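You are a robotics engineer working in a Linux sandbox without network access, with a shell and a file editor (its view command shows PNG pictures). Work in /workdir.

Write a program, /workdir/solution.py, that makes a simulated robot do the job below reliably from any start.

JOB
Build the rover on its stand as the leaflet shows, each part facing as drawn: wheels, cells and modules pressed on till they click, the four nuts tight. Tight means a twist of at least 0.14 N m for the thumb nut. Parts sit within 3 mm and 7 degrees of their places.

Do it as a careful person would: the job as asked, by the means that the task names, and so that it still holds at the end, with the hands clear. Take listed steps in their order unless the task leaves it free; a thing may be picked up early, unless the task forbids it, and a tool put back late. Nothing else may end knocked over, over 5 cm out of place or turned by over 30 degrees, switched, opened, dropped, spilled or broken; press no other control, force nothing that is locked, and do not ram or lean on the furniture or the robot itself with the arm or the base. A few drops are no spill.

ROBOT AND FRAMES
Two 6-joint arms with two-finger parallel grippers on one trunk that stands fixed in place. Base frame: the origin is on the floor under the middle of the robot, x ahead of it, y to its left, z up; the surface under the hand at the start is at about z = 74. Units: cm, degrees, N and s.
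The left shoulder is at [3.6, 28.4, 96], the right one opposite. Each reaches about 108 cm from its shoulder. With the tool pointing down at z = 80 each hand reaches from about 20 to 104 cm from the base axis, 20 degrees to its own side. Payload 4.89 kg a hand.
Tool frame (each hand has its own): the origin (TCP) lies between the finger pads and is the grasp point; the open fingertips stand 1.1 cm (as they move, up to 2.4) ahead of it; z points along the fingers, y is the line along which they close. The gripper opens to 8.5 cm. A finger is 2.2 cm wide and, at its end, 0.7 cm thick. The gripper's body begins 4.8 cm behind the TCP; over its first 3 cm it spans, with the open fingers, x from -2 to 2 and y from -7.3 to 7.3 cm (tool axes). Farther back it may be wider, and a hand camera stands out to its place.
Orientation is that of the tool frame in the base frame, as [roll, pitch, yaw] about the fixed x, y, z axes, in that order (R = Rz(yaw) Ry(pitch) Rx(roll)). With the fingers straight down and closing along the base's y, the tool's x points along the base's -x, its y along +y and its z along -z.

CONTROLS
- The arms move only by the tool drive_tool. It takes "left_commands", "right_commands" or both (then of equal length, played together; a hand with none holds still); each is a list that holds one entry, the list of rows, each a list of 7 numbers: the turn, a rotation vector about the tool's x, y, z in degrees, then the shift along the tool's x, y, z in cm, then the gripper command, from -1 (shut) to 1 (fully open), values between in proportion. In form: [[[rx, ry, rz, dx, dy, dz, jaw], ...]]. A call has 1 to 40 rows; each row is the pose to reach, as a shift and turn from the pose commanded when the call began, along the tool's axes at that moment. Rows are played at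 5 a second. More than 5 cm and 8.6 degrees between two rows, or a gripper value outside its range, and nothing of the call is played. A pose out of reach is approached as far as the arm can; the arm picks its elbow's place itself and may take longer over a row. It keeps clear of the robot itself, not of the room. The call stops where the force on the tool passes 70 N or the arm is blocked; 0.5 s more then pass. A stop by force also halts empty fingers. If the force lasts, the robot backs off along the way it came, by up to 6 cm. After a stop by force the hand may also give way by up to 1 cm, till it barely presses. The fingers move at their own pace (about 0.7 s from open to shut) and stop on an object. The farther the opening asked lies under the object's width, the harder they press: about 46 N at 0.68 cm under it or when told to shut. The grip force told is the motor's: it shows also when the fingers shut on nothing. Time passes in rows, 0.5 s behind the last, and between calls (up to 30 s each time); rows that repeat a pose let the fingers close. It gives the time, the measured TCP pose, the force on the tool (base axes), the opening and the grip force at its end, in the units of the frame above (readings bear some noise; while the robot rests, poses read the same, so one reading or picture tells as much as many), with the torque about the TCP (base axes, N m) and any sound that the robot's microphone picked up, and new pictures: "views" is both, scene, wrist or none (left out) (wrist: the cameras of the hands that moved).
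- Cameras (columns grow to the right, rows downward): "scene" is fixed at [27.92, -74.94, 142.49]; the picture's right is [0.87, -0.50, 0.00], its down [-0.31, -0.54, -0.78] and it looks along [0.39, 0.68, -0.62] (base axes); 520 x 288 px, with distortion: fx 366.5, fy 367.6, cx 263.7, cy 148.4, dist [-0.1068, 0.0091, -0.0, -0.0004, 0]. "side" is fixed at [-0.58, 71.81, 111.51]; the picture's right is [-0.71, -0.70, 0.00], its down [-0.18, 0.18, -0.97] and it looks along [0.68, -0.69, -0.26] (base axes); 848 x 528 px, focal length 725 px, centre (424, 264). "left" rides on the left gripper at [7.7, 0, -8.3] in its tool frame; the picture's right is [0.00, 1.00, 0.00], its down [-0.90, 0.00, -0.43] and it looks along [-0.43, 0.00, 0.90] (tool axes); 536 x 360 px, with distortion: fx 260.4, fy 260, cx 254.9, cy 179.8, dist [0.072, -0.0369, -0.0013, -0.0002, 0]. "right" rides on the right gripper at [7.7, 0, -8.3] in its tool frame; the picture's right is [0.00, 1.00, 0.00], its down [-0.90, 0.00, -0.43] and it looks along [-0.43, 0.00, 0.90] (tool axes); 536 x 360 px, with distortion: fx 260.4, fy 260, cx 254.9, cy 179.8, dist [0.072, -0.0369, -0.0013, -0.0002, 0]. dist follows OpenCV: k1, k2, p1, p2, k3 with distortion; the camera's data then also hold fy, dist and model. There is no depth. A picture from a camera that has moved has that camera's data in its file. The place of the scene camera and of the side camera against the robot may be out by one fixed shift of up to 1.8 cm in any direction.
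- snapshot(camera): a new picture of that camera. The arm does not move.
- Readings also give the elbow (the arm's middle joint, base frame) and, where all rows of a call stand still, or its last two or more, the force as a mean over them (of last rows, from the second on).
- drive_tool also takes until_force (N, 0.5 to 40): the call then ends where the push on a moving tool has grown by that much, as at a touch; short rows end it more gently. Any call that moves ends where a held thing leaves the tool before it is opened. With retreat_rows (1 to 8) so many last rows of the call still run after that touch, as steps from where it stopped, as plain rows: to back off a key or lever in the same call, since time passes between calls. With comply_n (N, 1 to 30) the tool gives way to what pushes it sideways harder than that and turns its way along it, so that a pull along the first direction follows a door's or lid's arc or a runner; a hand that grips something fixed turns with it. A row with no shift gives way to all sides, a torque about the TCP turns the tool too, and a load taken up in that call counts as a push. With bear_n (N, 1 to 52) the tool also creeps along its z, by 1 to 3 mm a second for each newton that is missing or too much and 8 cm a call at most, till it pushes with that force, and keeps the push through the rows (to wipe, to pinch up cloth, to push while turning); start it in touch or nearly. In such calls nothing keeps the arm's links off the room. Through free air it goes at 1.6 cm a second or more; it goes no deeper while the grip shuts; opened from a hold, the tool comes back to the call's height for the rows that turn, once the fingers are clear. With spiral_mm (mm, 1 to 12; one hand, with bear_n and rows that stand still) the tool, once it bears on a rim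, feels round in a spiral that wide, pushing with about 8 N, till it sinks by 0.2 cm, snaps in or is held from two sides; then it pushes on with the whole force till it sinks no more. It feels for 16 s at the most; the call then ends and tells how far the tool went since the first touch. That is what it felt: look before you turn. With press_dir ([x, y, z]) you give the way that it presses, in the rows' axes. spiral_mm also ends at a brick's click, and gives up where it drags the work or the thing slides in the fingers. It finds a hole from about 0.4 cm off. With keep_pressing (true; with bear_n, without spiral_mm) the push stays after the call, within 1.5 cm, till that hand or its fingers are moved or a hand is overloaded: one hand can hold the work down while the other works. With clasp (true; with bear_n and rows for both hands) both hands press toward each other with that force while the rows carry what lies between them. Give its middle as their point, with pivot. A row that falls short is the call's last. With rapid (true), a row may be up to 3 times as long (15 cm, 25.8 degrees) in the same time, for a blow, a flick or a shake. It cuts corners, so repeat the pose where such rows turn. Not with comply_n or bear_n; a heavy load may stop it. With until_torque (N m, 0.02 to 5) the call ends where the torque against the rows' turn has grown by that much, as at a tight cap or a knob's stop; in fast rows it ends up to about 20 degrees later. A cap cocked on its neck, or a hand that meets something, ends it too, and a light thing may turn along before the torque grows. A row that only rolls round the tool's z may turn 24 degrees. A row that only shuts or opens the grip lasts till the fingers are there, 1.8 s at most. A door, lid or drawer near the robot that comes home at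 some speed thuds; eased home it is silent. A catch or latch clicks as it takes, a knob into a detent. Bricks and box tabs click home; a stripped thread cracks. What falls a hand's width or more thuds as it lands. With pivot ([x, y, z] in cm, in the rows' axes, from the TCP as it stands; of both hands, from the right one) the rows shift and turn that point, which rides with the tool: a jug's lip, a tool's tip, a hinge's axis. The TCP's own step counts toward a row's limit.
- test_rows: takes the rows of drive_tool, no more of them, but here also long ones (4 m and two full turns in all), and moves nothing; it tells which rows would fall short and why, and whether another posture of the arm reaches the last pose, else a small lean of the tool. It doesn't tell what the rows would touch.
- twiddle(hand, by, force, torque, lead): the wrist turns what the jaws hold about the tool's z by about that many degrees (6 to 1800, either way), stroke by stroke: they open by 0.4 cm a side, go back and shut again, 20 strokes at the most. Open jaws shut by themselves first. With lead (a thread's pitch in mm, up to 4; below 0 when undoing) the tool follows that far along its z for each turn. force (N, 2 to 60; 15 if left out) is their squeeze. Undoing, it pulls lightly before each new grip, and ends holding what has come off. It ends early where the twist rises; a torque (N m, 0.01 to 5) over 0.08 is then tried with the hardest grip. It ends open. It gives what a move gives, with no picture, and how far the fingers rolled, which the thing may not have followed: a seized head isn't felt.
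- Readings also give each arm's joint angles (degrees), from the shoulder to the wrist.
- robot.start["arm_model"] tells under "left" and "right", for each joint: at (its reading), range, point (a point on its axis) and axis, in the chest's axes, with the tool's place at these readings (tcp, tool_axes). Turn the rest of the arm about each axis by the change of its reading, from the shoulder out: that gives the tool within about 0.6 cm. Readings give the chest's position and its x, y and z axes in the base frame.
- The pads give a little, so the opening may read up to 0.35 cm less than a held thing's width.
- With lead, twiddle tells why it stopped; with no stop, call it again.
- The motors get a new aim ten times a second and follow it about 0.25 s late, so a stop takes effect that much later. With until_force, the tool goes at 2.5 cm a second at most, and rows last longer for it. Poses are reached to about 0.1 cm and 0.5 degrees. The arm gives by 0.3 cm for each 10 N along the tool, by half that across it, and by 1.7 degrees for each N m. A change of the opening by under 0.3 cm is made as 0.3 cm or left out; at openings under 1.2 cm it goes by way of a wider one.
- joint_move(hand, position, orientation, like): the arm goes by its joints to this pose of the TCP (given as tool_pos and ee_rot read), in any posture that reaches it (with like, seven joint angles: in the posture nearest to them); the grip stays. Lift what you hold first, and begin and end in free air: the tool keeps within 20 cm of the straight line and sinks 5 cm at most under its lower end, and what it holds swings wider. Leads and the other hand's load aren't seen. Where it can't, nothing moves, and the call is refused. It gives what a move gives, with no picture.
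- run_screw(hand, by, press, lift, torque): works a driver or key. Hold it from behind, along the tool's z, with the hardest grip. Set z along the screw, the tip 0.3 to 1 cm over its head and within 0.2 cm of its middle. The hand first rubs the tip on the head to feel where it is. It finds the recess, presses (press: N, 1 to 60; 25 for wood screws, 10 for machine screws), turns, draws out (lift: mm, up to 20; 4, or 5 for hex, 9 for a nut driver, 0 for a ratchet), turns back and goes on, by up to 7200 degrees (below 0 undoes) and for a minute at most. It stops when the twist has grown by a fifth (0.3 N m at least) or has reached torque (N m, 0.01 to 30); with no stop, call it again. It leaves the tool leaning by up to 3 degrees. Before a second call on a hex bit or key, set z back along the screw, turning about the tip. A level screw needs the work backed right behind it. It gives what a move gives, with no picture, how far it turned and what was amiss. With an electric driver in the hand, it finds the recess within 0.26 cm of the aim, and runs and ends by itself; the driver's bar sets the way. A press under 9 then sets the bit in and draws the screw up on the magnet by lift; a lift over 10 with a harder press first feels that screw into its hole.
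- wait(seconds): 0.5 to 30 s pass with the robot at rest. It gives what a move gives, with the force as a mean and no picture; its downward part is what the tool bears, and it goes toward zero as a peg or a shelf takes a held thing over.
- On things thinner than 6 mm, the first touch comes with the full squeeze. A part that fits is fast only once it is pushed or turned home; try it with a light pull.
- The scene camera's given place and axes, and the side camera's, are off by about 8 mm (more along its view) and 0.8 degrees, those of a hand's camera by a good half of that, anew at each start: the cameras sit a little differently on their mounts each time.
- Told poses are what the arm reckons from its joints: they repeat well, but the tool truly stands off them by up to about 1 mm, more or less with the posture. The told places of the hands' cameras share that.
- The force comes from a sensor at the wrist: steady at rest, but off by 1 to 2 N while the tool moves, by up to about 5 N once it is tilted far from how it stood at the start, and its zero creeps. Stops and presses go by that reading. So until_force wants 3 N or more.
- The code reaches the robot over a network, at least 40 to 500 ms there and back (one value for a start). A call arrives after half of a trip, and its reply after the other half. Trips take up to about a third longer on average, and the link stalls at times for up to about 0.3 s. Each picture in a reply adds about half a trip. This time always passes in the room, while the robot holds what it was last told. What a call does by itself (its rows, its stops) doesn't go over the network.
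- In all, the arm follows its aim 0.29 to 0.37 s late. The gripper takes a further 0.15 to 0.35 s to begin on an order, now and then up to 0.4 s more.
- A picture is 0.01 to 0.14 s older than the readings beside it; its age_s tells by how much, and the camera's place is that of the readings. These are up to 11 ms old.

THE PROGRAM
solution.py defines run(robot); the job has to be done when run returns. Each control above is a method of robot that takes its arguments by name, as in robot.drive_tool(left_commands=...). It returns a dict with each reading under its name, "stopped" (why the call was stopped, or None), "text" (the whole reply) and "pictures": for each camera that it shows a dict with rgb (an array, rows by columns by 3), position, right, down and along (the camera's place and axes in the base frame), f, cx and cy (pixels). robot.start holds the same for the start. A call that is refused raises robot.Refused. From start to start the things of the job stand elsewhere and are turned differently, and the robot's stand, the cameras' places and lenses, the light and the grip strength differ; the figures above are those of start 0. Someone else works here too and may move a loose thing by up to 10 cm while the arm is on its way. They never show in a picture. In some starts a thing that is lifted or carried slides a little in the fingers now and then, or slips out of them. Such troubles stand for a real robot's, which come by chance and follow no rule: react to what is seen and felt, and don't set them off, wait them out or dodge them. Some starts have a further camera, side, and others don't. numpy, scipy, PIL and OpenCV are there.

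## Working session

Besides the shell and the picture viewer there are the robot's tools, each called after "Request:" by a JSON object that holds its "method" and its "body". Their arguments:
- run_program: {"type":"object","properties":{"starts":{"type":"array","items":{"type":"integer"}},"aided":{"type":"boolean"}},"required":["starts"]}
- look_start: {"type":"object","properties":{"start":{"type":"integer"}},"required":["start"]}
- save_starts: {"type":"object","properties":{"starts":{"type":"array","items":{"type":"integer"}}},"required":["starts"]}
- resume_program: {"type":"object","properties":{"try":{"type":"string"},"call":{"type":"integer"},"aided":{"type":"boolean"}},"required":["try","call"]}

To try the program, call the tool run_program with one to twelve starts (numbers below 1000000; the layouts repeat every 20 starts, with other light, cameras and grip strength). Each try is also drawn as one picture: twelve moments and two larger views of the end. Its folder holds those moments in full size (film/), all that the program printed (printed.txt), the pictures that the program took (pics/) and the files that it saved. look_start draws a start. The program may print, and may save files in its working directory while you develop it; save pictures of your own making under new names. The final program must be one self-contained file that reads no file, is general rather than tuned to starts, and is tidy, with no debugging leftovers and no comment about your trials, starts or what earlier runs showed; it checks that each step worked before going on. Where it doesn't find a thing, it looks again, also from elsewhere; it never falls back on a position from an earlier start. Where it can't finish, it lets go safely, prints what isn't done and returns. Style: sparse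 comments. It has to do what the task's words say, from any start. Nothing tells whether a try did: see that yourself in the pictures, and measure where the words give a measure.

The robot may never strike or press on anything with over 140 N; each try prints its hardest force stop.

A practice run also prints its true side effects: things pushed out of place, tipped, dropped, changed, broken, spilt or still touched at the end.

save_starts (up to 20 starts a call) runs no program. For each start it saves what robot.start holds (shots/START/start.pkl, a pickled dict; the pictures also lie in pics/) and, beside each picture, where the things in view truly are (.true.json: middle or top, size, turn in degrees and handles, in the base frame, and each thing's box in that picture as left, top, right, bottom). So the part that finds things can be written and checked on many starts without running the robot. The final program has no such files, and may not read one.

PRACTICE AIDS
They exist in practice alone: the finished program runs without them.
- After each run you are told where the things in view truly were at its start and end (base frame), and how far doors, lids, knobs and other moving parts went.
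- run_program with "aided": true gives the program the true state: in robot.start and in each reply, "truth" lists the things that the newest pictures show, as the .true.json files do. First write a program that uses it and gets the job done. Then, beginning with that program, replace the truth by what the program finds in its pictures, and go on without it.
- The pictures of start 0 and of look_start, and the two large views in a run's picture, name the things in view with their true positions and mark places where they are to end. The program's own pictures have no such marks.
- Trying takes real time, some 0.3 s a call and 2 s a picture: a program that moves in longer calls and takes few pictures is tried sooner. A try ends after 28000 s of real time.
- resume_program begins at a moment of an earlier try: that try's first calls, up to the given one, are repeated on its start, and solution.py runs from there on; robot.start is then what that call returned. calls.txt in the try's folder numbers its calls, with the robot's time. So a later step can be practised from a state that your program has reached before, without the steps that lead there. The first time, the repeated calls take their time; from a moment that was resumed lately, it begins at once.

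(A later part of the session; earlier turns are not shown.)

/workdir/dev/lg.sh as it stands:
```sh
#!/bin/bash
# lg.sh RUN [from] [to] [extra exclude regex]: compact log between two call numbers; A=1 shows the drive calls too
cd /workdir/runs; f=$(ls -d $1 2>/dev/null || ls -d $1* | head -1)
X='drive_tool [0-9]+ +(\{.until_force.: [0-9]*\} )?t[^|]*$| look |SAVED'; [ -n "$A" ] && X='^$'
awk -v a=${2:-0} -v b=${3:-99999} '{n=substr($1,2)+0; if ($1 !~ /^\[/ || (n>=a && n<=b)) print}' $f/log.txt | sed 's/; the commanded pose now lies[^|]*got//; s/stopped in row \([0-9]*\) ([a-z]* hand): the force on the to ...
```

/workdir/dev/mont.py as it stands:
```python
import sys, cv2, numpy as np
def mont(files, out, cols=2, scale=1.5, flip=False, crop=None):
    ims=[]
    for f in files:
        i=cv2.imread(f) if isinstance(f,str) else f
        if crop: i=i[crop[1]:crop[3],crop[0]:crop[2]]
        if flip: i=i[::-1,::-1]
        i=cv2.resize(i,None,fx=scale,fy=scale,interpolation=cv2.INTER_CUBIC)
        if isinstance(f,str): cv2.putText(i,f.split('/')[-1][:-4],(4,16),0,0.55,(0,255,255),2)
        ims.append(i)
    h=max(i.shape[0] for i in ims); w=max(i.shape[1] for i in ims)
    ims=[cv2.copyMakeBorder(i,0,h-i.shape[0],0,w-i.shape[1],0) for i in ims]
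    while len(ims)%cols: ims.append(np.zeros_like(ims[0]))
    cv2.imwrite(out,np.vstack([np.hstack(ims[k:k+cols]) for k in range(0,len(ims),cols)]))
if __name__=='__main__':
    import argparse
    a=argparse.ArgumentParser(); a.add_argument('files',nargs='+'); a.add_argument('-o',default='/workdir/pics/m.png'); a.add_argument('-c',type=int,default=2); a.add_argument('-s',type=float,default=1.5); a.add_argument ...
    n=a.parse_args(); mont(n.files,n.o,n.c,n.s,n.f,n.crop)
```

View /workdir/runs/022_start25/film.png

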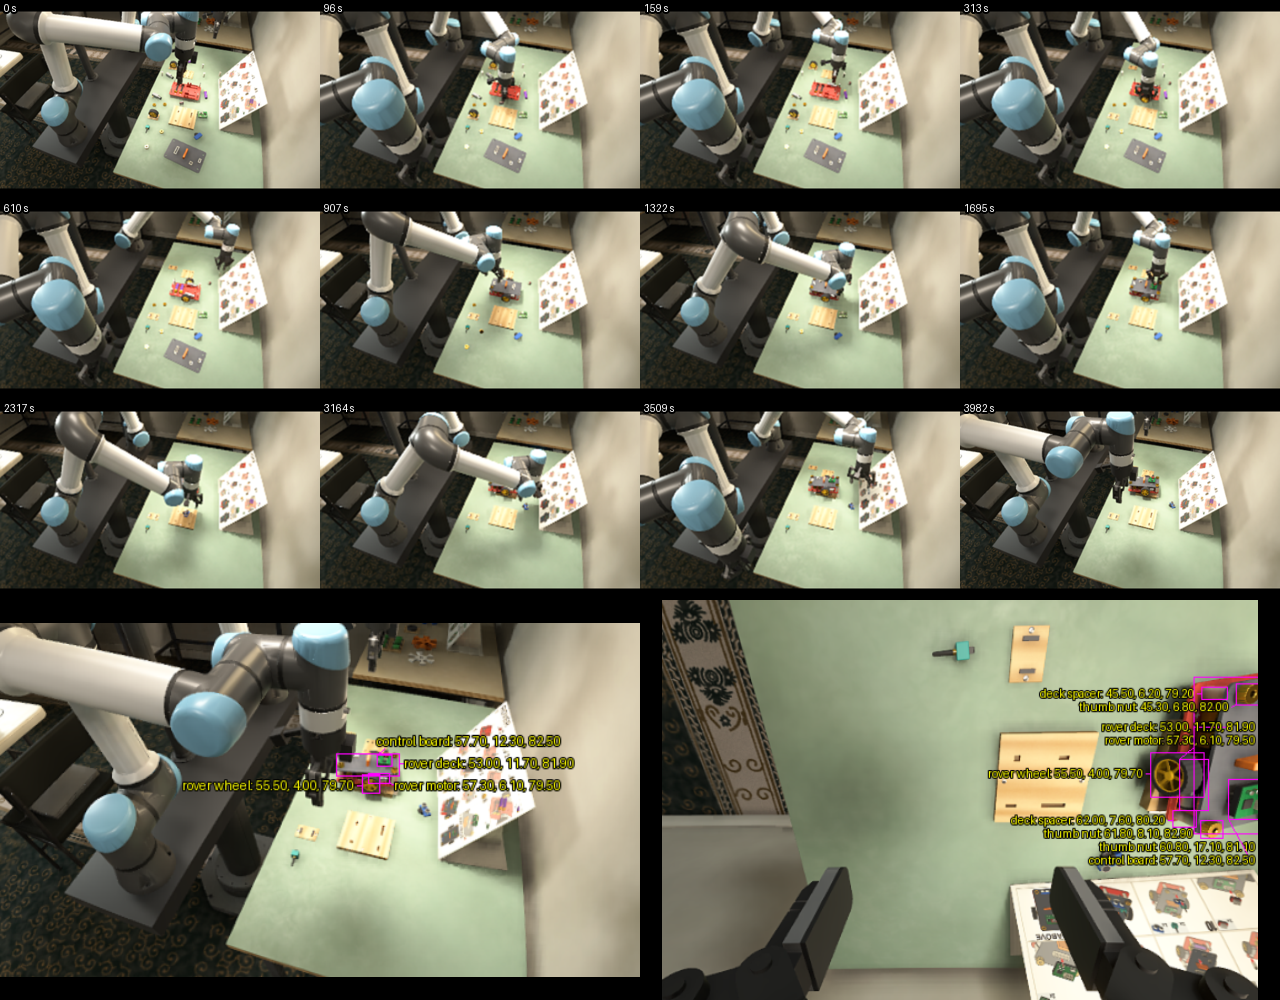

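```bash
cd /workdir && W=200 dev/lg.sh 022_start25 522 640 'regrasp|at grasp|bore|twiddle' | head -120
```

```text
[522] realign d[-0.047 0.057 -0.001] r[-0.01 0.01 0.27] 0.36
[522] CHECK driver d[0.068 0.005 0.125] r[0.97 -1.12 0.12] [0.14 1.48] 0.46 True
[522] plan sonar [66.944 -21.14 75.159] [3.19 -89.3 139.73] right 2.74 [68.935 -22.643 76.841] [179.96 29.3 -37.1] -> [56.07 -8.945 77.757] [-179.88 -59.99 179.88] layover
[528] inspected sonar d[-0.035 0.021 0.046] r[0.44 0.53 0.06] [66.909 -21.119 75.205] [62.34 -89.99 80.65] [2.8 0.6 0.72]
[528] plan sonar [66.909 -21.119 75.205] [62.34 -89.99 80.65] right 2.76 [68.917 -22.633 76.857] [179.99 30. -37.02] -> [56.07 -8.945 77.757] [-179.88 -59.99 179.88] layover
[533] hold [-1.414 0.002 2.705] [179.92 60.15 179.94] pre d[-0.057 0.025 -0.014] r[0.09 -0.29 -0.09] free d[-0.125 0. 0.106] r[0.01 -0.06 -0.02] 0.46
[536] review d[0.128 0.003 -0.083] r[0.02 0.68 -0.14] aside 0.037 0.35 0.46
[536] left 1.68 F 0.0 d[0.02 -0.031 1.676] r[0.18 0.07 -0.01] False
[538] left 0.41 F -0.4 d[0.01 -0.011 0.406] r[-0.22 -0.03 -0.12] False
[538] left 0.41 F -0.4 d[0.01 -0.011 0.406] r[-0.22 -0.03 -0.12] False
[539] left -0.00 F 1.1 d[0.03 -0.001 -0.004] r[-0.27 -0.03 -0.03] False
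[542] plan sonar [54.449 -8.959 75.236] [-0.33 -0.05 -0.05] right 0.26 [54.687 -8.941 78.354] [-179.67 0.05 179.95] -> [47.651 7.793 84.561] [179.95 -0.03 -179.4] seat
[546] inspected sonar d[-0.002 0.008 -0.032] r[0.32 0.05 -0.17] [54.448 -8.951 75.204] [-0.01 0.01 -0.22] [1.91 0.37 0.52]
[546] plan sonar [54.448 -8.951 75.204] [-0.01 0.01 -0.22] right 0.24 [54.688 -8.951 78.322] [-179.99 -0.01 179.78] -> [47.651 7.793 84.561] [179.95 -0.03 -179.4] seat
[551] hold [0.246 0.005 3.164] [179.83 0.23 179.84] pre d[-0.017 0.033 0.002] r[0.05 -0.33 -0.34] free d[-0.356 0. 0.067] r[-0.08 -6.19 0.07] 0.26
[554] review d[0.195 -0.006 0.118] r[0. 4.8 -0.03] aside 0.128 0.17 0.26
[554] realign d[0.027 0.027 0.] r[-0. 0.01 -0.02] 0.41
[554] left 1.56 F 0.0 d[0.038 -0.022 1.558] r[-0.06 5.04 0.12] False
[556] left 0.54 F 5.0 d[-0.012 -0.042 0.538] r[-0.12 -0.16 0.11] False
[557] left 0.54 F 14.2 d[-0.012 -0.032 0.538] r[-0.02 -0.26 0.12] False
[558] left 0.54 F 25.5 d[-0.012 -0.022 0.538] r[-0.12 -0.36 0.11] False
[559] left 0.45 F 35.5 d[0.058 -0.012 0.448] r[-0.12 -0.46 0.01] False
[560] left 0.02 F 37.7 d[0.068 0.038 0.018] r[-0.12 -0.26 0.11] False
[561] left -1.08 F 23.7 d[-0.092 0.108 -1.082] r[-0.22 0.33 0.1] False
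[562] left -1.20 F 32.4 d[-0.132 0.108 -1.202] r[0.08 0.04 0.23] False
[563] left -1.26 F 43.0 d[-0.172 0.148 -1.262] r[0.48 -0.16 0.26] False
[564] left -1.27 F 50.6 d[-0.082 0.178 -1.272] r[0.88 -0.36 0.39] False
[564] MISS [0. 0. 0.]
[566] review d[-0.095 0.011 0.154] r[0.14 2.04 -0.03] aside 0.030 0.07 0.26
[566] realign d[-0.068 0.064 -0.001] r[0. -0. -0.45] 0.08
[566] left 1.66 F 0.0 d[-0.053 -0.095 1.66] r[-0.12 -0.16 0.56] False
[568] left 0.39 F 0.6 d[0.037 0.035 0.39] r[-0.12 -0.16 0.06] False
[569] left -0.16 F 0.8 d[0.037 0.015 -0.16] r[-0.12 -0.16 0.06] False
[570] left -0.66 F 0.6 d[0.037 0.045 -0.66] r[-0.12 -0.16 0.06] False
[571] left -1.03 F 2.8 d[0.017 0.025 -1.03] r[-0.12 -0.16 0.06] False
[572] left -1.04 F 14.0 d[0.017 0.035 -1.04] r[-0.12 0.04 0.06] False
[573] left -1.17 F 23.0 d[-0.143 0.065 -1.17] r[-0.12 0.44 0.06] False
[574] left -1.22 F 32.7 d[-0.123 0.095 -1.22] r[0.08 0.24 0.17] False
[575] left -1.26 F 41.8 d[-0.103 0.135 -1.26] r[0.38 -0.06 0.3] False
[576] left -1.33 F 51.5 d[-0.123 0.155 -1.33] r[0.97 -0.36 0.35] False
[576] MISS [0.14 0.002 0.]
[578] review d[-0.076 -0.006 0.954] r[0.03 -4.81 -0.09] aside 0.609 0.09 0.26
[578] realign d[-0.09 0.065 -0.001] r[0. -0. -0.16] 0.07
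[578] left 0.81 F 0.0 d[0.042 -0.031 0.811] r[-0.17 -9.78 0.25] False
[578] left 0.81 F 0.0 d[0.042 -0.031 0.811] r[-0.17 -9.78 0.25] False
[579] left 0.29 F 0.3 d[0.042 -0.031 0.291] r[-0.17 -9.78 0.25] False
[580] left -0.13 F -0.6 d[0.052 -0.021 -0.129] r[-0.17 -9.78 0.25] False
[581] left -0.69 F -0.1 d[0.042 -0.011 -0.689] r[-0.17 -9.78 0.25] False
[582] left -1.19 F -0.3 d[0.022 -0.041 -1.189] r[-0.17 -9.78 0.25] False
[583] left -1.71 F 0.0 d[0.002 -0.051 -1.709] r[-0.17 -9.78 0.25] False
[584] left -2.04 F 2.9 d[0.012 -0.041 -2.039] r[-0.17 -9.78 0.25] False
[585] left -2.05 F 14.2 d[0.012 -0.031 -2.049] r[-0.17 -9.67 0.15] False
[586] left -2.09 F 24.7 d[-0.058 -0.011 -2.089] r[0.03 -9.48 0.14] False
[587] left -2.13 F 36.0 d[-0.098 0.009 -2.129] r[0.33 -9.38 0.14] False
[588] left -2.18 F 45.0 d[-0.168 0.059 -2.179] r[0.74 -9.58 0.24] False
[589] left -2.21 F 56.3 d[-0.128 0.089 -2.209] r[1.24 -9.78 0.34] False
[589] MISS [-0.14 -0.002 0.]
[591] review d[0.125 0.006 -0.035] r[0.07 2.18 -0.04] aside 0.035 0.08 0.26
[591] realign d[0.054 0.051 -0.] r[-0. 0. -0.64] 0.07
[591] left 1.70 F 0.0 d[-0.171 -0.213 1.701] r[0.06 0.22 0.78] False
[593] left 0.42 F -0.1 d[-0.011 0.037 0.421] r[-0.04 0.13 -0.21] False
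[594] left -0.15 F -0.1 d[-0.011 0.027 -0.149] r[0.06 0.12 -0.22] False
[595] left -0.65 F 0.1 d[-0.001 0.027 -0.649] r[0.06 0.12 -0.22] False
[596] left -1.16 F 0.0 d[-0.011 0.047 -1.159] r[0.06 0.12 -0.22] False
[597] left -1.64 F -0.5 d[0.019 0.047 -1.639] r[0.06 0.12 -0.22] False
[598] left -1.90 F 4.4 d[-0.001 0.037 -1.899] r[0.16 0.12 -0.23] False
[599] left -1.96 F 14.8 d[0.019 0.087 -1.959] r[0.75 -0.19 -0.28] False
[600] left -1.99 F 25.9 d[0.039 0.137 -1.989] r[1.34 -0.5 -0.13] False
[601] left -2.02 F 34.1 d[0.039 0.247 -2.019] r[1.84 -0.7 -0.07] False
[602] left -2.07 F 44.2 d[0.069 0.307 -2.069] r[2.54 -1.01 0.08] False
[603] left -2.10 F 54.9 d[0.099 0.407 -2.099] r[2.93 -1.21 0.06] False
[603] MISS [-0.002 0.14 0.]
[605] review d[0.025 -0.002 0.65] r[-0.08 -1.51 0.06] aside 0.438 0.08 0.26
[605] realign d[-0.043 0.04 -0.] r[0. -0. -0.45] 0.06
[605] left 2.00 F 0.0 d[0.138 0.244 1.996] r[0.12 3.32 0.19] False
[607] left 0.33 F 0.1 d[-0.042 -0.006 0.326] r[0.06 -0.08 -0.11] False
[608] left -0.07 F -0.1 d[-0.032 0.004 -0.074] r[0.06 -0.08 -0.11] False
[609] left -0.63 F 0.2 d[-0.042 -0.006 -0.634] r[0.06 -0.08 -0.11] False
[610] left -1.11 F -0.2 d[-0.002 0.034 -1.114] r[0.06 -0.08 -0.11] False
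[611] left -1.62 F 0.5 d[-0.002 0.014 -1.624] r[0.06 -0.08 -0.11] False
[612] left -1.75 F 8.7 d[0.018 0.064 -1.754] r[0.45 -0.29 -0.12] False
[613] left -1.83 F 16.2 d[0.038 0.094 -1.834] r[0.95 -0.5 -0.13] False
[614] left -1.90 F 25.7 d[0.018 0.114 -1.904] r[1.34 -0.61 -0.14] False
[615] left -1.97 F 36.8 d[0.028 0.114 -1.974] r[1.45 -0.41 -0.04] False
[616] left -1.98 F 45.7 d[0.038 0.184 -1.984] r[1.55 -0.41 -0.05] False
[617] left -2.37 F 49.6 d[0.048 0.154 -2.374] r[1.45 -0.41 0.06] False
[618] left -2.35 F 60.1 d[0.028 0.214 -2.354] r[1.55 -0.41 0.05] False
[618] MISS [0.002 -0.14 0.]
[620] review d[-0.074 0.001 0.67] r[-0.01 -5.17 0.01] aside 0.450 0.07 0.26
[620] realign d[-0.022 -0.015 -0.] r[-0. -0. 0.24] 0.01
[620] left 1.66 F 0.0 d[-0.408 -0.006 1.657] r[-0.08 -3.73 -0.3] False
[622] left 0.35 F 0.9 d[0.002 0.024 0.347] r[0.19 0.07 0.08] False
[623] left -0.08 F 0.5 d[0.002 0.064 -0.083] r[0.19 0.07 0.08] False
[624] left -0.60 F 1.3 d[0.002 0.064 -0.603] r[0.19 0.07 0.08] False
[625] left -1.13 F 0.8 d[-0.008 0.054 -1.133] r[0.19 0.07 0.08] False
[626] left -1.57 F 0.8 d[0.012 0.064 -1.573] r[0.19 0.07 0.08] False
[627] left -2.09 F 1.4 d[0.022 0.054 -2.093] r[0.19 0.07 0.08] False
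[628] left -2.24 F 9.5 d[0.052 0.104 -2.243] r[0.79 -0.04 0.22] False
[629] left -2.27 F 21.4 d[0.042 0.084 -2.273] r[1.08 -0.25 0.3] False
[630] left -2.28 F 30.6 d[0.042 0.104 -2.283] r[1.28 -0.35 0.18] False
[631] left -2.29 F 42.3 d[0.042 0.134 -2.293] r[1.38 -0.55 0.07] False
[632] left -2.32 F 53.7 d[0.042 0.154 -2.323] r[1.47 -0.75 0.07] False
[632] MISS [0.28 0.003 0.]
[634] review d[-0.053 0.004 0.784] r[0.04 -4.1 -0.] aside 0.511 0.07 0.26
[634] realign d[-0.033 0.024 -0.] r[-0. -0. 0.12] 0.03
[634] left 1.54 F 0.0 d[0.679 0.058 1.541] r[0.16 1.14 -0.01] False
[636] left 0.35 F 0.9 d[0.029 0.068 0.351] r[0.04 0.14 -0.] False
[637] left -0.11 F 0.5 d[0.029 0.058 -0.109] r[-0.06 0.14 0.] False
[638] left -0.60 F 1.1 d[0.019 0.088 -0.599] r[0.04 0.14 -0.] False
[639] left -1.11 F 0.5 d[0.059 0.078 -1.109] r[0.04 0.14 -0.] False
[640] left -1.63 F 0.3 d[0.029 0.058 -1.629] r[0.04 0.14 -0.] False
```

```bash
cd /workdir && W=200 dev/lg.sh 022_start36 525 585 'regrasp|at grasp|bore|twiddle' | head -60; for r in runs/02[02]_start*; do echo "$r $(awk '/plan sonar.*seat/{f=1} f&&/hold /{h=$0} f&&/left -?[0-9]/{l=l" "$4"/"$6} /CHECK sonar/{print l; exit}' $r/log.txt | cut -c1-170)"; done
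```

```text
[525] realign d[0.004 0.035 -0.] r[-0.01 0. -0.] 0.4
[525] CHECK driver d[0.056 -0.013 0.127] r[0.41 0.69 0.24] [0.14 0.84] 0.47 True
[525] plan sonar [52.574 10.052 75.196] [127.85 -89.43 83.02] right 0.05 [54.035 10.942 76.984] [-179.55 -0.35 -149.13] -> [56.26 26.315 76.998] [-180. 0. -135.] layover
[530] inspected sonar d[-0.005 0.038 0.] r[0.55 -0.06 -0.34] [52.569 10.09 75.197] [167.23 -89.98 43.3] [2.9 0.65 0.5]
[530] plan sonar [52.569 10.09 75.197] [167.23 -89.98 43.3] right 0.03 [54.034 10.954 76.994] [-180. -0.02 -149.47] -> [56.26 26.315 76.998] [-180. 0. -135.] layover
[535] hold [1.712 0.003 1.818] [-173.58 89.62 6.33] pre d[-0.009 -0.001 0.004] r[0.25 -0.4 -0.3] free d[-0.094 -0. 0.161] r[0.01 0.02 -0.] 0.48
[538] review d[-0.003 0.005 -0.021] r[0.05 0.84 -0.04] aside 0.006 0.52 0.48
[538] left 0.99 F 0.0 d[-0.012 0.003 0.993] r[0.1 -0.16 -0.31] False
[543] plan sonar [55.022 25.113 75.2] [28.48 -89.91 -163.79] left 2.35 [57.128 27.198 76.709] [-179.94 -44.92 -135.35] -> [75.719 -4.238 78.174] [179.97 44.95 -179.98] layover
[548] inspected sonar d[-0.018 0.008 0.01] r[-0.04 0.09 0.23] [55.004 25.121 75.21] [161.48 -89.98 63.44] [2.88 0.66 0.45]
[548] plan sonar [55.004 25.121 75.21] [161.48 -89.98 63.44] left 2.35 [57.104 27.216 76.715] [-179.99 -45.01 -135.09] -> [75.719 -4.238 78.174] [179.97 44.95 -179.98] layover
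[553] hold [1.032 0.008 3.172] [-179.97 46.46 0.01] pre d[-0.012 0.005 -0.002] r[0.03 1.33 0.18] free d[-0.026 0.003 0.052] r[0.01 1.17 -0.01] 0.63
[556] review d[-0.069 0.004 0.113] r[0.11 2.13 -0.13] aside 0.013 0.59 0.63
[556] left 1.73 F 0.0 d[-0.036 -0.002 1.729] r[-0.12 0.01 0.18] False
[558] left 0.43 F -0.4 d[-0.026 0.008 0.429] r[-0.12 0.11 0.18] False
[558] left 0.43 F -0.4 d[-0.026 0.008 0.429] r[-0.12 0.11 0.18] False
[559] left 0.06 F 2.8 d[-0.016 0.018 0.059] r[-0.05 -0.09 0.26] False
[562] plan sonar [77.191 -4.219 75.263] [0.1 -0.16 -179.78] right 0.75 [76.959 -4.215 78.382] [-179.9 -0.16 -179.78] -> [62.692 12.931 84.572] [-179.92 0.12 1.11] seat
[567] inspected sonar d[0.04 0.003 -0.062] r[0.1 -0.16 0.87] [77.23 -4.216 75.201] [0. 0. -178.91] [2.3 0.39 0.57]
[567] plan sonar [77.23 -4.216 75.201] [0. 0. -178.91] right 0.75 [76.99 -4.221 78.319] [-180. 0. -178.91] -> [62.692 12.931 84.572] [-179.92 0.12 1.11] seat
[572] hold [-0.235 0.01 3.153] [179.95 1.28 0.19] pre d[0. -0.015 0.003] r[-0.15 1.6 0.04] free d[-0.111 0.003 0.08] r[0.24 -3.16 -0.18] 0.33
[576] review d[-0.038 -0.003 0.122] r[-0.12 3.11 0.14] aside 0.009 0.37 0.33
[576] realign d[0.002 -0.024 -0.] r[-0. -0.02 -0.19] 0.52
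[576] left 1.60 F 0.0 d[-0.239 -0.035 1.602] r[0. -2.99 -0.17] False
[578] left 0.55 F 3.7 d[0.001 0.005 0.552] r[-0.06 0.01 -0.16] False
[579] left 0.42 F 9.6 d[0.021 0.045 0.422] r[-0.06 0.01 -0.16] False
[580] left 0.37 F 20.0 d[0.031 0.055 0.372] r[0.04 0.11 -0.17] False
[581] left 0.34 F 27.7 d[0.031 0.045 0.342] r[0.14 0.11 -0.18] False
[582] left 0.04 F 33.0 d[0.091 0.035 0.042] r[0.14 0.01 0.02] False
[583] left -0.09 F 39.0 d[0.171 0.055 -0.088] r[0.25 -0.29 -0.19] False
[584] left -0.41 F 42.0 d[0.261 0.085 -0.408] r[0.35 -0.48 -0.29] False
[585] left -1.33 F 34.2 d[0.151 0.105 -1.328] r[0.25 -0.39 -0.29] False
runs/020_start10  1.69/0.0 0.59/4.0 0.45/11.9 -0.07/11.7
runs/020_start11  1.67/0.0 0.61/5.0 0.48/12.1 0.47/23.7 -0.06/22.9
runs/020_start12  1.68/0.0 0.56/4.9 0.46/13.8 -0.06/12.8
runs/020_start13  1.72/0.0 0.66/4.4 0.53/12.8 0.48/21.2 0.46/31.1 -0.06/32.4
runs/020_start14  1.54/0.0 0.72/6.3 0.58/14.6 0.13/15.0
runs/020_start15 
runs/020_start8  1.69/0.0 0.66/5.5 0.56/12.6 0.46/22.3 0.43/30.3 -0.05/30.2
runs/020_start9 
runs/022_start20 
runs/022_start21  sonar/67.082 1.64/0.0 0.67/5.3 0.54/13.1 0.32/18.6 -0.04/22.4
runs/022_start22  sonar/62.267 sonar/62.222 1.48/0.0 0.58/5.5 0.50/14.3 -0.00/14.8
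runs/022_start23  sonar/-4.257 sonar/-4.308 1.65/0.0 0.57/4.9 0.27/12.0 -0.03/14.7
runs/022_start24  sonar/-3.849 sonar/-3.847 1.56/0.0 0.51/4.1 0.41/12.6 -0.07/11.3
runs/022_start25 
runs/022_start26 
runs/022_start27  1.57/0.0 0.62/5.3 0.54/12.7 0.53/22.9 -0.00/22.9
runs/022_start36 
runs/022_start37  1.71/0.0 0.70/5.5 0.58/14.5 0.56/23.4 -0.00/23.8
runs/022_start38 
runs/022_start39  1.69/0.0 0.58/3.5 0.40/12.5 0.26/18.8 0.24/27.4 -0.12/33.2
```

View /workdir/runs/022_start36/film.png

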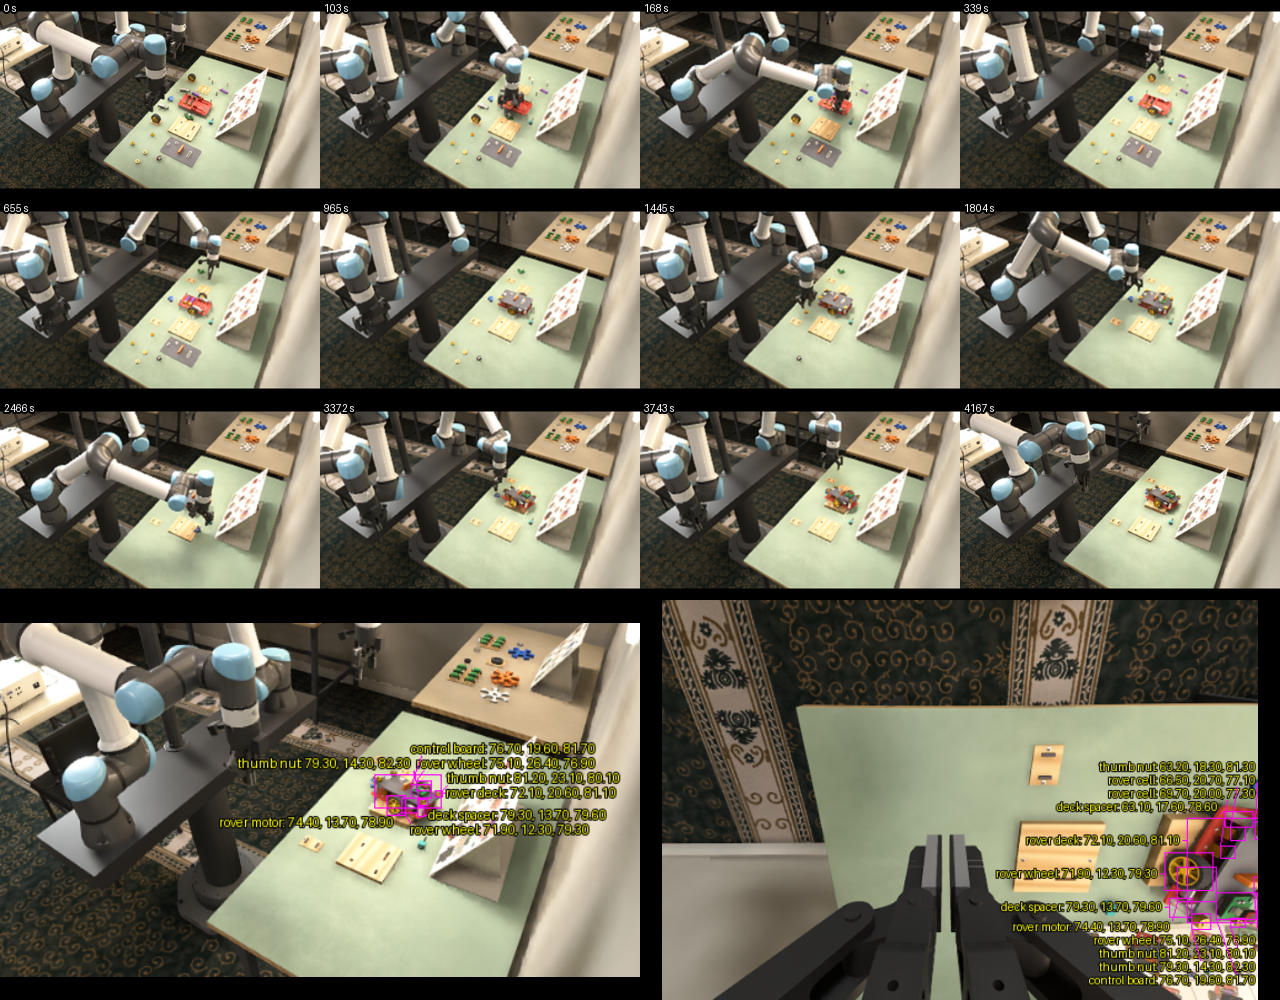

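```bash
cd /workdir && grep " look " runs/022_start36/log.txt | awk '{print $1,$4,$5}' | tail -n +95 | head -60 | tr '\n' ';'; cat dev/sm.py
```

```text
[295 left v094;[297 left v095;[300 left v096;[303 left v097;[312 left v098;[314 left v099;[317 right v100;[319 right v101;[321 right v102;[324 right v103;[327 right v104;[336 right v105;[338 right v106;[341 left v107;[343 left v108;[345 left v109;[348 left v110;[351 left v111;[361 left v112;[363 left v113;[366 right v114;[368 right v115;[370 right v116;[373 right v117;[376 right v118;[386 right v119;[388 right v120;[391 left v121;[393 left v122;[395 left v123;[398 left v124;[401 left v125;[411 left v126;[413 left v127;[416 right v128;[418 right v129;[420 right v130;[423 right v131;[426 right v132;[434 left v133;[436 left v134;[438 left v135;[441 left v136;[444 left v137;[454 left v138;[456 left v139;[458 left v140;[460 left v141;[462 left v142;[465 left v143;[468 left v144;[479 left v145;[481 left v146;[484 right v147;[486 right v148;[488 right v149;[491 right v150;[494 right v151;[502 left v152;[504 left v153;"""sm.py run:v run:v ... : show views upright from several runs"""
from off import *
import argparse
a=argparse.ArgumentParser(); a.add_argument('v',nargs='+'); a.add_argument('-r',type=float,default=130); a.add_argument('-c',type=float,nargs=2,default=(255,180)); a.add_argument('-s',type=int,default=400); a.add_argument('-n',type=int,default=4); n=a.parse_args()
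ims=[]
for x in n.v:
    run,i=x.split(':'); d=glob.glob(f'/workdir/runs/{run}')[0]
    v=loadview(f'{d}/v{int(i):03d}.pkl'); s=n.s/2/n.r; M=np.array([[-s,0,n.s/2+s*n.c[0]],[0,-s,n.s/2+s*n.c[1]]]); im=cv2.warpAffine(bgr(v),M,(n.s,n.s),flags=cv2.INTER_CUBIC); cv2.putText(im,x,(4,14),0,.5,(0,255,255),1); ims.append(im)
mont(ims,'/workdir/pics/m.png',n.n,1)
```

```bash
cd /workdir && grep " look " runs/022_start36/log.txt | awk '{print $1,$5}' | tail -n +165 | tr '\n' ';' | cut -c1-1500; cd dev && OMP_NUM_THREADS=1 python3 sm.py 022_start36:174 022_start36:175 022_start36:176 022_start36:178 022_start36:182 022_start36:186 022_start36:187 022_start36:188 022_start36:189 022_start36:190 022_start36:191 022_start36:192 -r 200 -s 380
```

```text
[546 v164;[548 v165;[550 v166;[553 v167;[556 v168;[565 v169;[567 v170;[569 v171;[572 v172;[576 v173;[589 v174;[603 v175;[618 v176;[632 v177;[646 v178;[660 v179;[675 v180;[689 v181;[703 v182;[719 v183;[737 v184;[746 v185;[748 v186;[753 v187;[755 v188;[757 v189;[760 v190;[762 v191;[764 v192;[770 v193;[772 v194;[774 v195;[777 v196;[779 v197;[781 v198;[787 v199;[789 v200;[791 v201;[794 v202;[796 v203;[798 v204;[804 v205;[806 v206;[808 v207;[811 v208;[813 v209;[815 v210;[821 v211;[823 v212;[825 v213;[828 v214;[830 v215;[832 v216;[834 v217;[837 v218;[840 v219;[848 v220;[850 v221;[853 v222;[855 v223;[861 v224;[863 v225;[865 v226;[868 v227;[870 v228;[872 v229;[879 v230;[881 v231;[883 v232;[885 v233;[889 v234;[891 v235;[898 v236;[900 v237;[902 v238;[904 v239;[907 v240;[909 v241;[916 v242;[918 v243;[920 v244;[922 v245;[925 v246;[927 v247;[934 v248;[936 v249;[938 v250;[940 v251;[942 v252;[945 v253;[951 v254;[953 v255;[955 v256;[957 v257;[959 v258;[962 v259;[968 v260;[970 v261;[972 v262;[974 v263;[976 v264;[979 v265;[985 v266;[987 v267;[989 v268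;[992 v269;[996 v270;[999 v271;[1005 v272;[1007 v273;[1009 v274;[1012 v275;[1016 v276;[1019 v277;[1025 v278;[1027 v279;[1029 v280;[1032 v281;[1034 v282;[1036 v283;[1042 v284;[1044 v285;[1046 v286;[1049 v287;[1051 v288;[1053 v289;[1059 v290;[1061 v291;[1063 v292;[1066 v293;[1068 v294;[1070 v295;[1076 v296;[1078 v297;[1080 v298;[1083 v299;[1085 v300;[1087 v301;[1093 v302;[1095 v303;[1097 v304;[1100 v305;[1102 v306;[1104 v307;[1110 v308;[1112 v309;[1
```

View /workdir/pics/m.png

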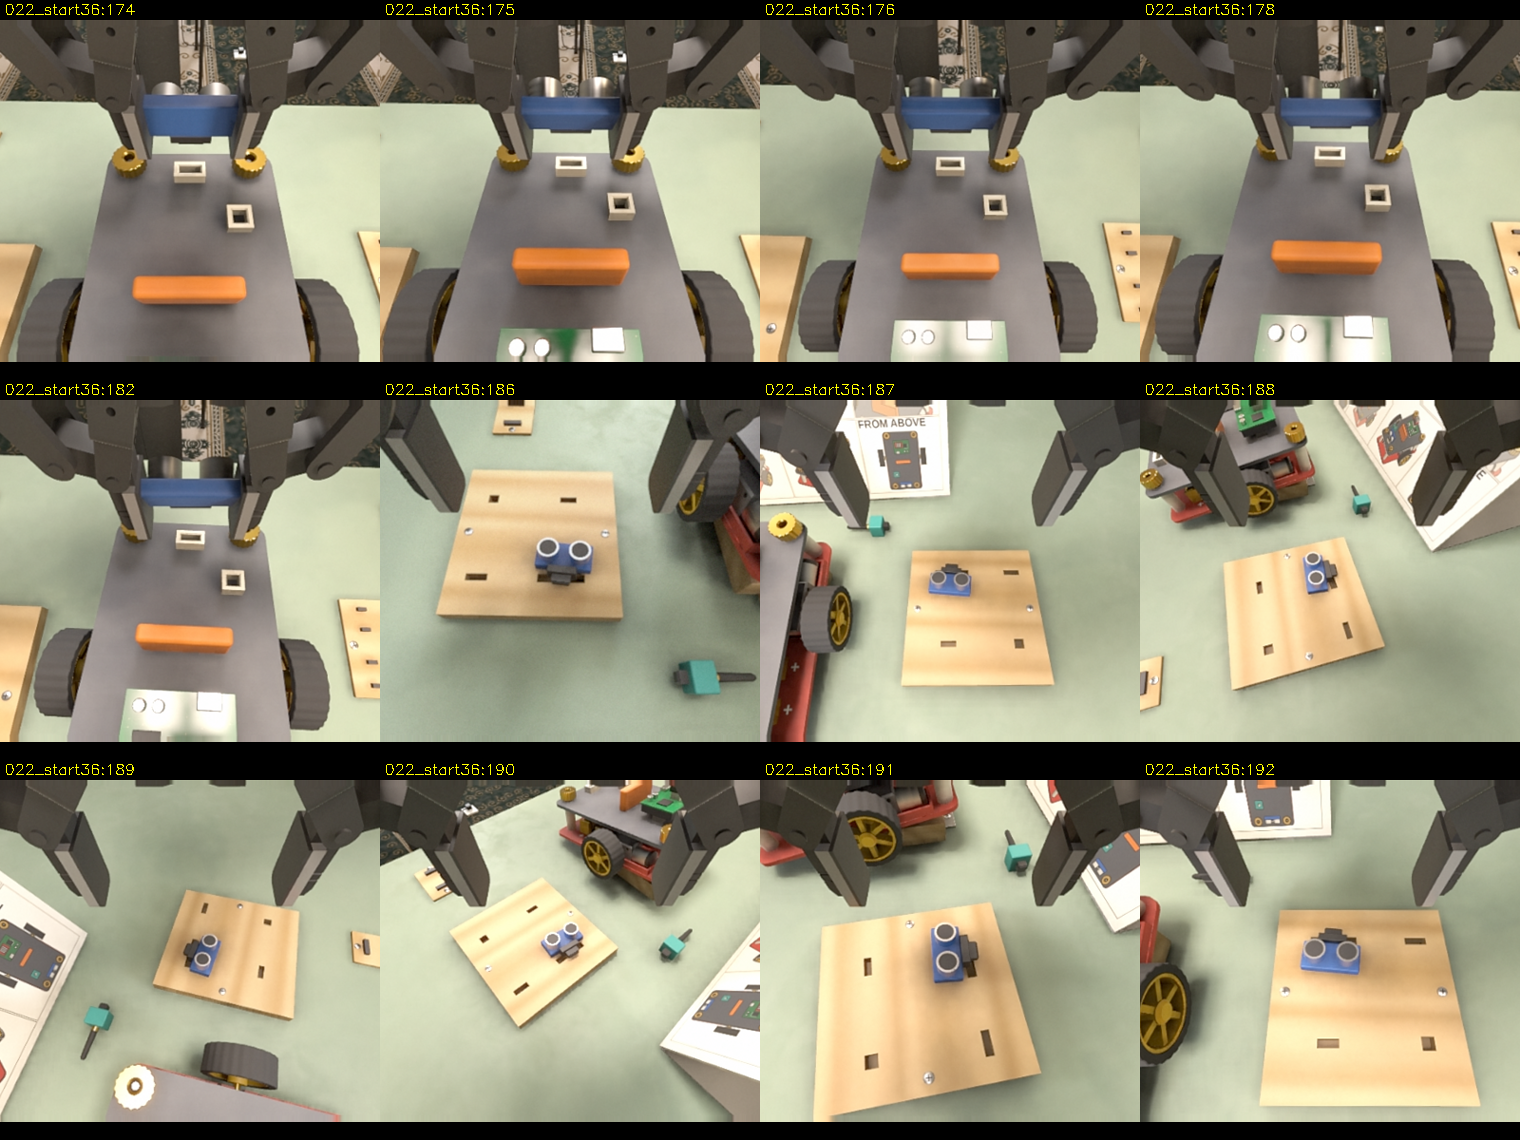

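```bash
cd /workdir/dev && cat off.py | head -80; cat st.py; ls ../runs/022_start36/v*.pkl | tail -2; ls ../runs/022_start25/v*.pkl | tail -2; cat fd.py t14.py | head -90
```

```text
"""offline helpers"""
import sys,glob,pickle,json,time,os; sys.path.insert(0,'/workdir/dev')
import numpy as np
for _f in sorted(glob.glob('/workdir/src/[a-z]_*.py')): exec(compile(open(_f).read(),_f,'exec'))
from mont import mont
def log(*a): pass
def dtw(a, b):
    t = twist_between(a, b); return 'd%s r%s' % (t[3:].round(3), np.degrees(t[:3]).round(2))
np.set_printoptions(precision=3,suppress=True,linewidth=170)
SURVEYS={int(d.split('start')[1]):d for d in sorted(glob.glob('/workdir/runs/00[67]_start*'))}
def loadview(f,mounts=None):
    p=pickle.load(open(f,'rb')); r=p['reading']; hand=p['hand']
    v=View(p,mounts[hand] if mounts else p['mount'],frame(Rotation.from_euler('xyz',r[hand+'_ee_rot'],degrees=True).as_matrix(),r[hand+'_tool_pos']),r[hand+'_opening']); v.name=f.split('/')[-1][:-4]; v.side=hand; v.extra=p; return v
def loadrun(d,mounts=None): return [loadview(f,mounts) for f in sorted(glob.glob(d+'/v*.pkl'))]
def show(p): return '%s %s'%(p[:3,3].round(3),Rotation.from_matrix(p[:3,:3]).as_euler('xyz',degrees=True).round(2))
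def bgr(v): return np.clip(255*(np.maximum(v.image,0)*v.table/255)**0.75,0,255)[:,:,::-1].astype(np.uint8)
def draw(v,items,scenery=(),size=420,r=None,c=None):
    """items: [(shape,pose)]; zoomed on the first"""
    E=[(Edges(v,sh,pose,scenery,2),pose) for sh,pose in items]
    e,pose=E[0]
    uv=v.project(apply(pose,e.points)) if len(e.points) else v.project(pose[None,:3,3]); c=(uv.min(0)+uv.max(0))/2 if c is None else c; r=r or max(np.ptp(uv,axis=0).max()/2*1.25,15); s=size/2/r
    M=np.array([[-s,0,size/2+s*c[0]],[0,-s,size/2+s*c[1]]])
    im=cv2.warpAffine(bgr(v),M,(size,size),flags=cv2.INTER_CUBIC)
    for e,pose in E:
      if len(e.points):
        uv=v.project(apply(pose,e.points)); _,w,_=e.match(apply(pose,e.points),0.8)
        for p,n,ww in zip(uv,e.normal,w):
          t=n[::-1]*(1,-1); a,b=[tuple(int(16*q) for q in M@np.r_[p+k*t,1]) for k in(-.8,.8)]
          cv2.line(im,a,b,(0,255,0) if ww>.25 else (255,0,255),1,cv2.LINE_AA,4)
    cv2.putText(im,getattr(v,'name',''),(4,14),0,.5,(0,255,255),1)
    return im
def truth(s):
    out={}
    for f in glob.glob(f'/workdir/shots/{s}/pics/*.true.json'):
        for t in json.load(open(f))['things']: out[(t['name'],tuple(t['centre']))]=t
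    return list(out.values())
class FakeRobot:
    def __init__(self,s): self.start=pickle.load(open(f'/workdir/shots/{s}/start.pkl','rb'))
def loadbench(s,file='det.pkl'):
    stand,rim,leaf,parts=pickle.load(open('/workdir/dev/'+file,'rb'))[s]
    b=Bench.__new__(Bench); b.stand,b.rim,b.leaflet,b.built=stand,rim,Shape(*leaf),[Part(KINDS['chassis'],stand)]; b.leaflet_skin=b.leaflet.skin(1.0); b.ground=b.survey_ground()
    b.failed=[]; b.loose=[Part(KINDS[n],KINDS[n].squared(p)) for n,p in parts]; return b
"""load a checkpoint offline"""
from off import *
import re
class _U(pickle.Unpickler):
    def persistent_load(self, i):
        return None if i == 'robot' else KINDS[i[5:]] if i.startswith('kind:') else ORDER[int(i[5:])] if i.startswith('step:') else globals()[i[6:]]
def state(d,call=None):
    d=glob.glob('/workdir/runs/'+d)[0] if not d.startswith('/') else d
    fs=[f for f in sorted(glob.glob(d+'/state*.pk')) if call is None or int(f[-7:-3])<=call]
    return _U(open(fs[-1],'rb')).load()[0]
def events(d,pat):
    """(call, line, previous view names) for matching log lines"""
    looks=[]
    for l in open(d+'/log.txt'):
        m=re.search(r'look \w+ (v\d+)',l)
        if m: looks.append(m.group(1))
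        if re.search(pat,l): yield int(l[1:].split()[0]),l.rstrip(),list(looks)
def V(d,*names): return [loadview(f'{d}/{n}.pkl') for n in names]
../runs/022_start36/v406.pkl
../runs/022_start36/v407.pkl
../runs/022_start25/v421.pkl
../runs/022_start25/v422.pkl
from off import *
class D(dict):
    __getattr__=dict.__getitem__
def fitdims(model,d,pose,views,fixed=(),free=(1,1,1,1,1,1),mount=False,sched=((8,3),(5,2),(3,1.2),(2,.7),(2,.5),(2,.5)),scenery=(),nuis=0.05,damp=3):
    d=D(d); keys=[k for k in d if k not in fixed]; nk=len(keys); d0=dict(d); nv=len(views); off=np.zeros((nv,3)); told=[v.told.copy() for v in views]
    for reach,sigma in sched:
        sh=Shape.of(model(d)); E=[Edges(v,sh,pose,scenery,reach) for v in views]
        for it in range(4):
            sh=Shape.of(model(d)); alt=[Shape.of(model(D({**d,k:d[k]+1e-3}))) for k in keys]
            n=12+nk+3*nv; H=np.zeros((n,n)); b=np.zeros(n); rs=[];ws=[]
            for vi,e in enumerate(E):
                if not len(e.index): continue
                loc=sh.points(e.index,e.local); P=apply(pose,loc); r,w,g=e.match(P,sigma); c=e.view.pose
                J=np.zeros((len(r),n)); J[:,:3]=np.cross(P-pose[:3,3],g); J[:,3:6]=g
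                J[:,6:9]=-np.cross(P-c[:3,3],g)@e.view.told[:3,:3]; J[:,9:12]=-g@e.view.told[:3,:3]
                for i,a in enumerate(alt): J[:,12+i]=np.sum(((a.points(e.index,e.local)-loc)@pose[:3,:3].T)*g,1)/1e-3
                J[:,12+nk+3*vi:15+nk+3*vi]=-g
                H+=J.T@(J*w[:,None]); b+=J.T@(w*r); rs.append(r); ws.append(w)
            pr=np.r_[np.where(free,1e-2,1e14),[1e-2 if mount else 1e14]*6,[damp**2]*nk,[1/nuis**2]*3*nv]
            b[12:12+nk]-=damp**2*np.array([d[k]-d0[k] for k in keys]); b[12+nk:]-=off.ravel()/nuis**2
            s=np.linalg.solve(H+np.diag(pr),b); pose=twisted(pose,s[:6]); views[0].mount[:]=twisted(views[0].mount,s[6:12])
            for i,k in enumerate(keys): d[k]+=s[12+i]
            off+=s[12+nk:].reshape(-1,3)
            for v,t,o in zip(views,told,off): v.told=shift(o)@t
    rs=np.concatenate(rs); ws=np.concatenate(ws); sd=np.sqrt(np.diag(np.linalg.inv(H+np.diag(pr))))
    print('pose',pose[:3,3],Rotation.from_matrix(pose[:3,:3]).as_euler('xyz',degrees=True),'n',len(rs),'w',ws.mean().round(2),'med',np.median(np.abs(rs)).round(2))
    print(' '.join('%s=%.3f(%d)'%(k,d[k],1000*sd[12+i]) for i,k in enumerate(keys)))
    return d,pose,off,E
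from fd import *
import re,io,contextlib
def seqs(kind,pat='/workdir/runs/018_start*'):
    for d in sorted(glob.glob(pat)):
        looks=[]; cur=None
        for l in open(d+'/log.txt'):
            m=re.search(r'look \w+ (v\d+)',l)
            if m: looks.append(m.group(1))
            if 'inspected ' in l:
                cur=None
                if 'inspected '+kind in l:
                    g=re.findall(r'\[([^\]]*)\]',l); cur=frame(Rotation.from_euler('xyz',np.array(g[4].split(),float),degrees=True).as_matrix(),np.array(g[3].split(),float)); n=len(looks)
            if '] hold [' in l and cur is not None and len(looks)==n+2:
                yield d,cur,[loadview(f'{d}/{x}.pkl') for x in looks[-4:]]; cur=None
M={'nut':(lambda d: rod('brass',d.R,0,0,(d.c,d.H))+rod('brass',d.r,0,0,(0,d.c))+rod('black',d.b,0,0,(-0.01,d.H+0.01)),dict(R=1.08,c=.33,H=1.3,r=.7,b=.38)),
 'cell':(lambda d: rod('purple',d.R,0,(-d.y,d.L),0)+rod('yellow',d.R,0,(-d.L,-d.y),0),dict(R=.9,y=2.3,L=3.25)),
 'wheel':(lambda d: rod('black',d.R,0,both(d.w),0)+rod('brass',d.r,0,both(d.w+.01),0)+rod('brass',d.h,0,(-d.p,0),0)+rod('black',d.b,0,(-d.p-.01,0),0),dict(R=2.78,w=.98,r=2.2,h=.62,p=1.2,b=.27))}
if __name__=='__main__':
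  kind=sys.argv[1]; model,d0=M[kind]; out=[]
  for d,pose,views in seqs(kind):
    free=(1,1,1,1,1,1)
    if kind=='nut':
        if pose[2,2]<.99 or pose[2,3]>74.2: continue
        pose=shift(*pose[:2,3],74); free=(0,0,0,1,1,0)
    if kind=='wheel':
        if pose[2,3]<77: continue
        b=pose[1,3]>0 if '' else None
        best=None
        ys=[float(re.findall(r'start(\d+)',d)[0])]
        st=np.array(truth(int(ys[0]))[0]['centre']); wy=[t['centre'][1] for t in truth(int(ys[0])) if 'wheel' in t['name']]
        side=1 if pose[1,3]>min(wy)+5 or (pose[1,3]>15) else -1
        pose=moved(spin(Z,0 if side>0 else 180),pose[:3,3]); free=(1,0,1,1,1,1)
    if kind=='cell': free=(1,0,1,1,1,1)
    with contextlib.redirect_stdout(io.StringIO()): dd,p,off,E=fitdims(model,d0,pose,views,free=free,nuis=0.03,sched=((5,2),(3,1.2),(2,.7),(2,.5)))
    print(d[-6:],show(p),' '.join('%s=%.3f'%kv for kv in dd.items())); out.append(list(dd.values()))
  print(np.median(out,0))
```

```bash
cd /workdir/dev && OMP_NUM_THREADS=1 python3 sm.py 022_start25:{195,196,197,198,199,200,410,411,412,413,414,415} 022_start36:{193,196,197,198,399,400,401,402} -r 200 -s 300 -n 5
```

```text
(no output)
```

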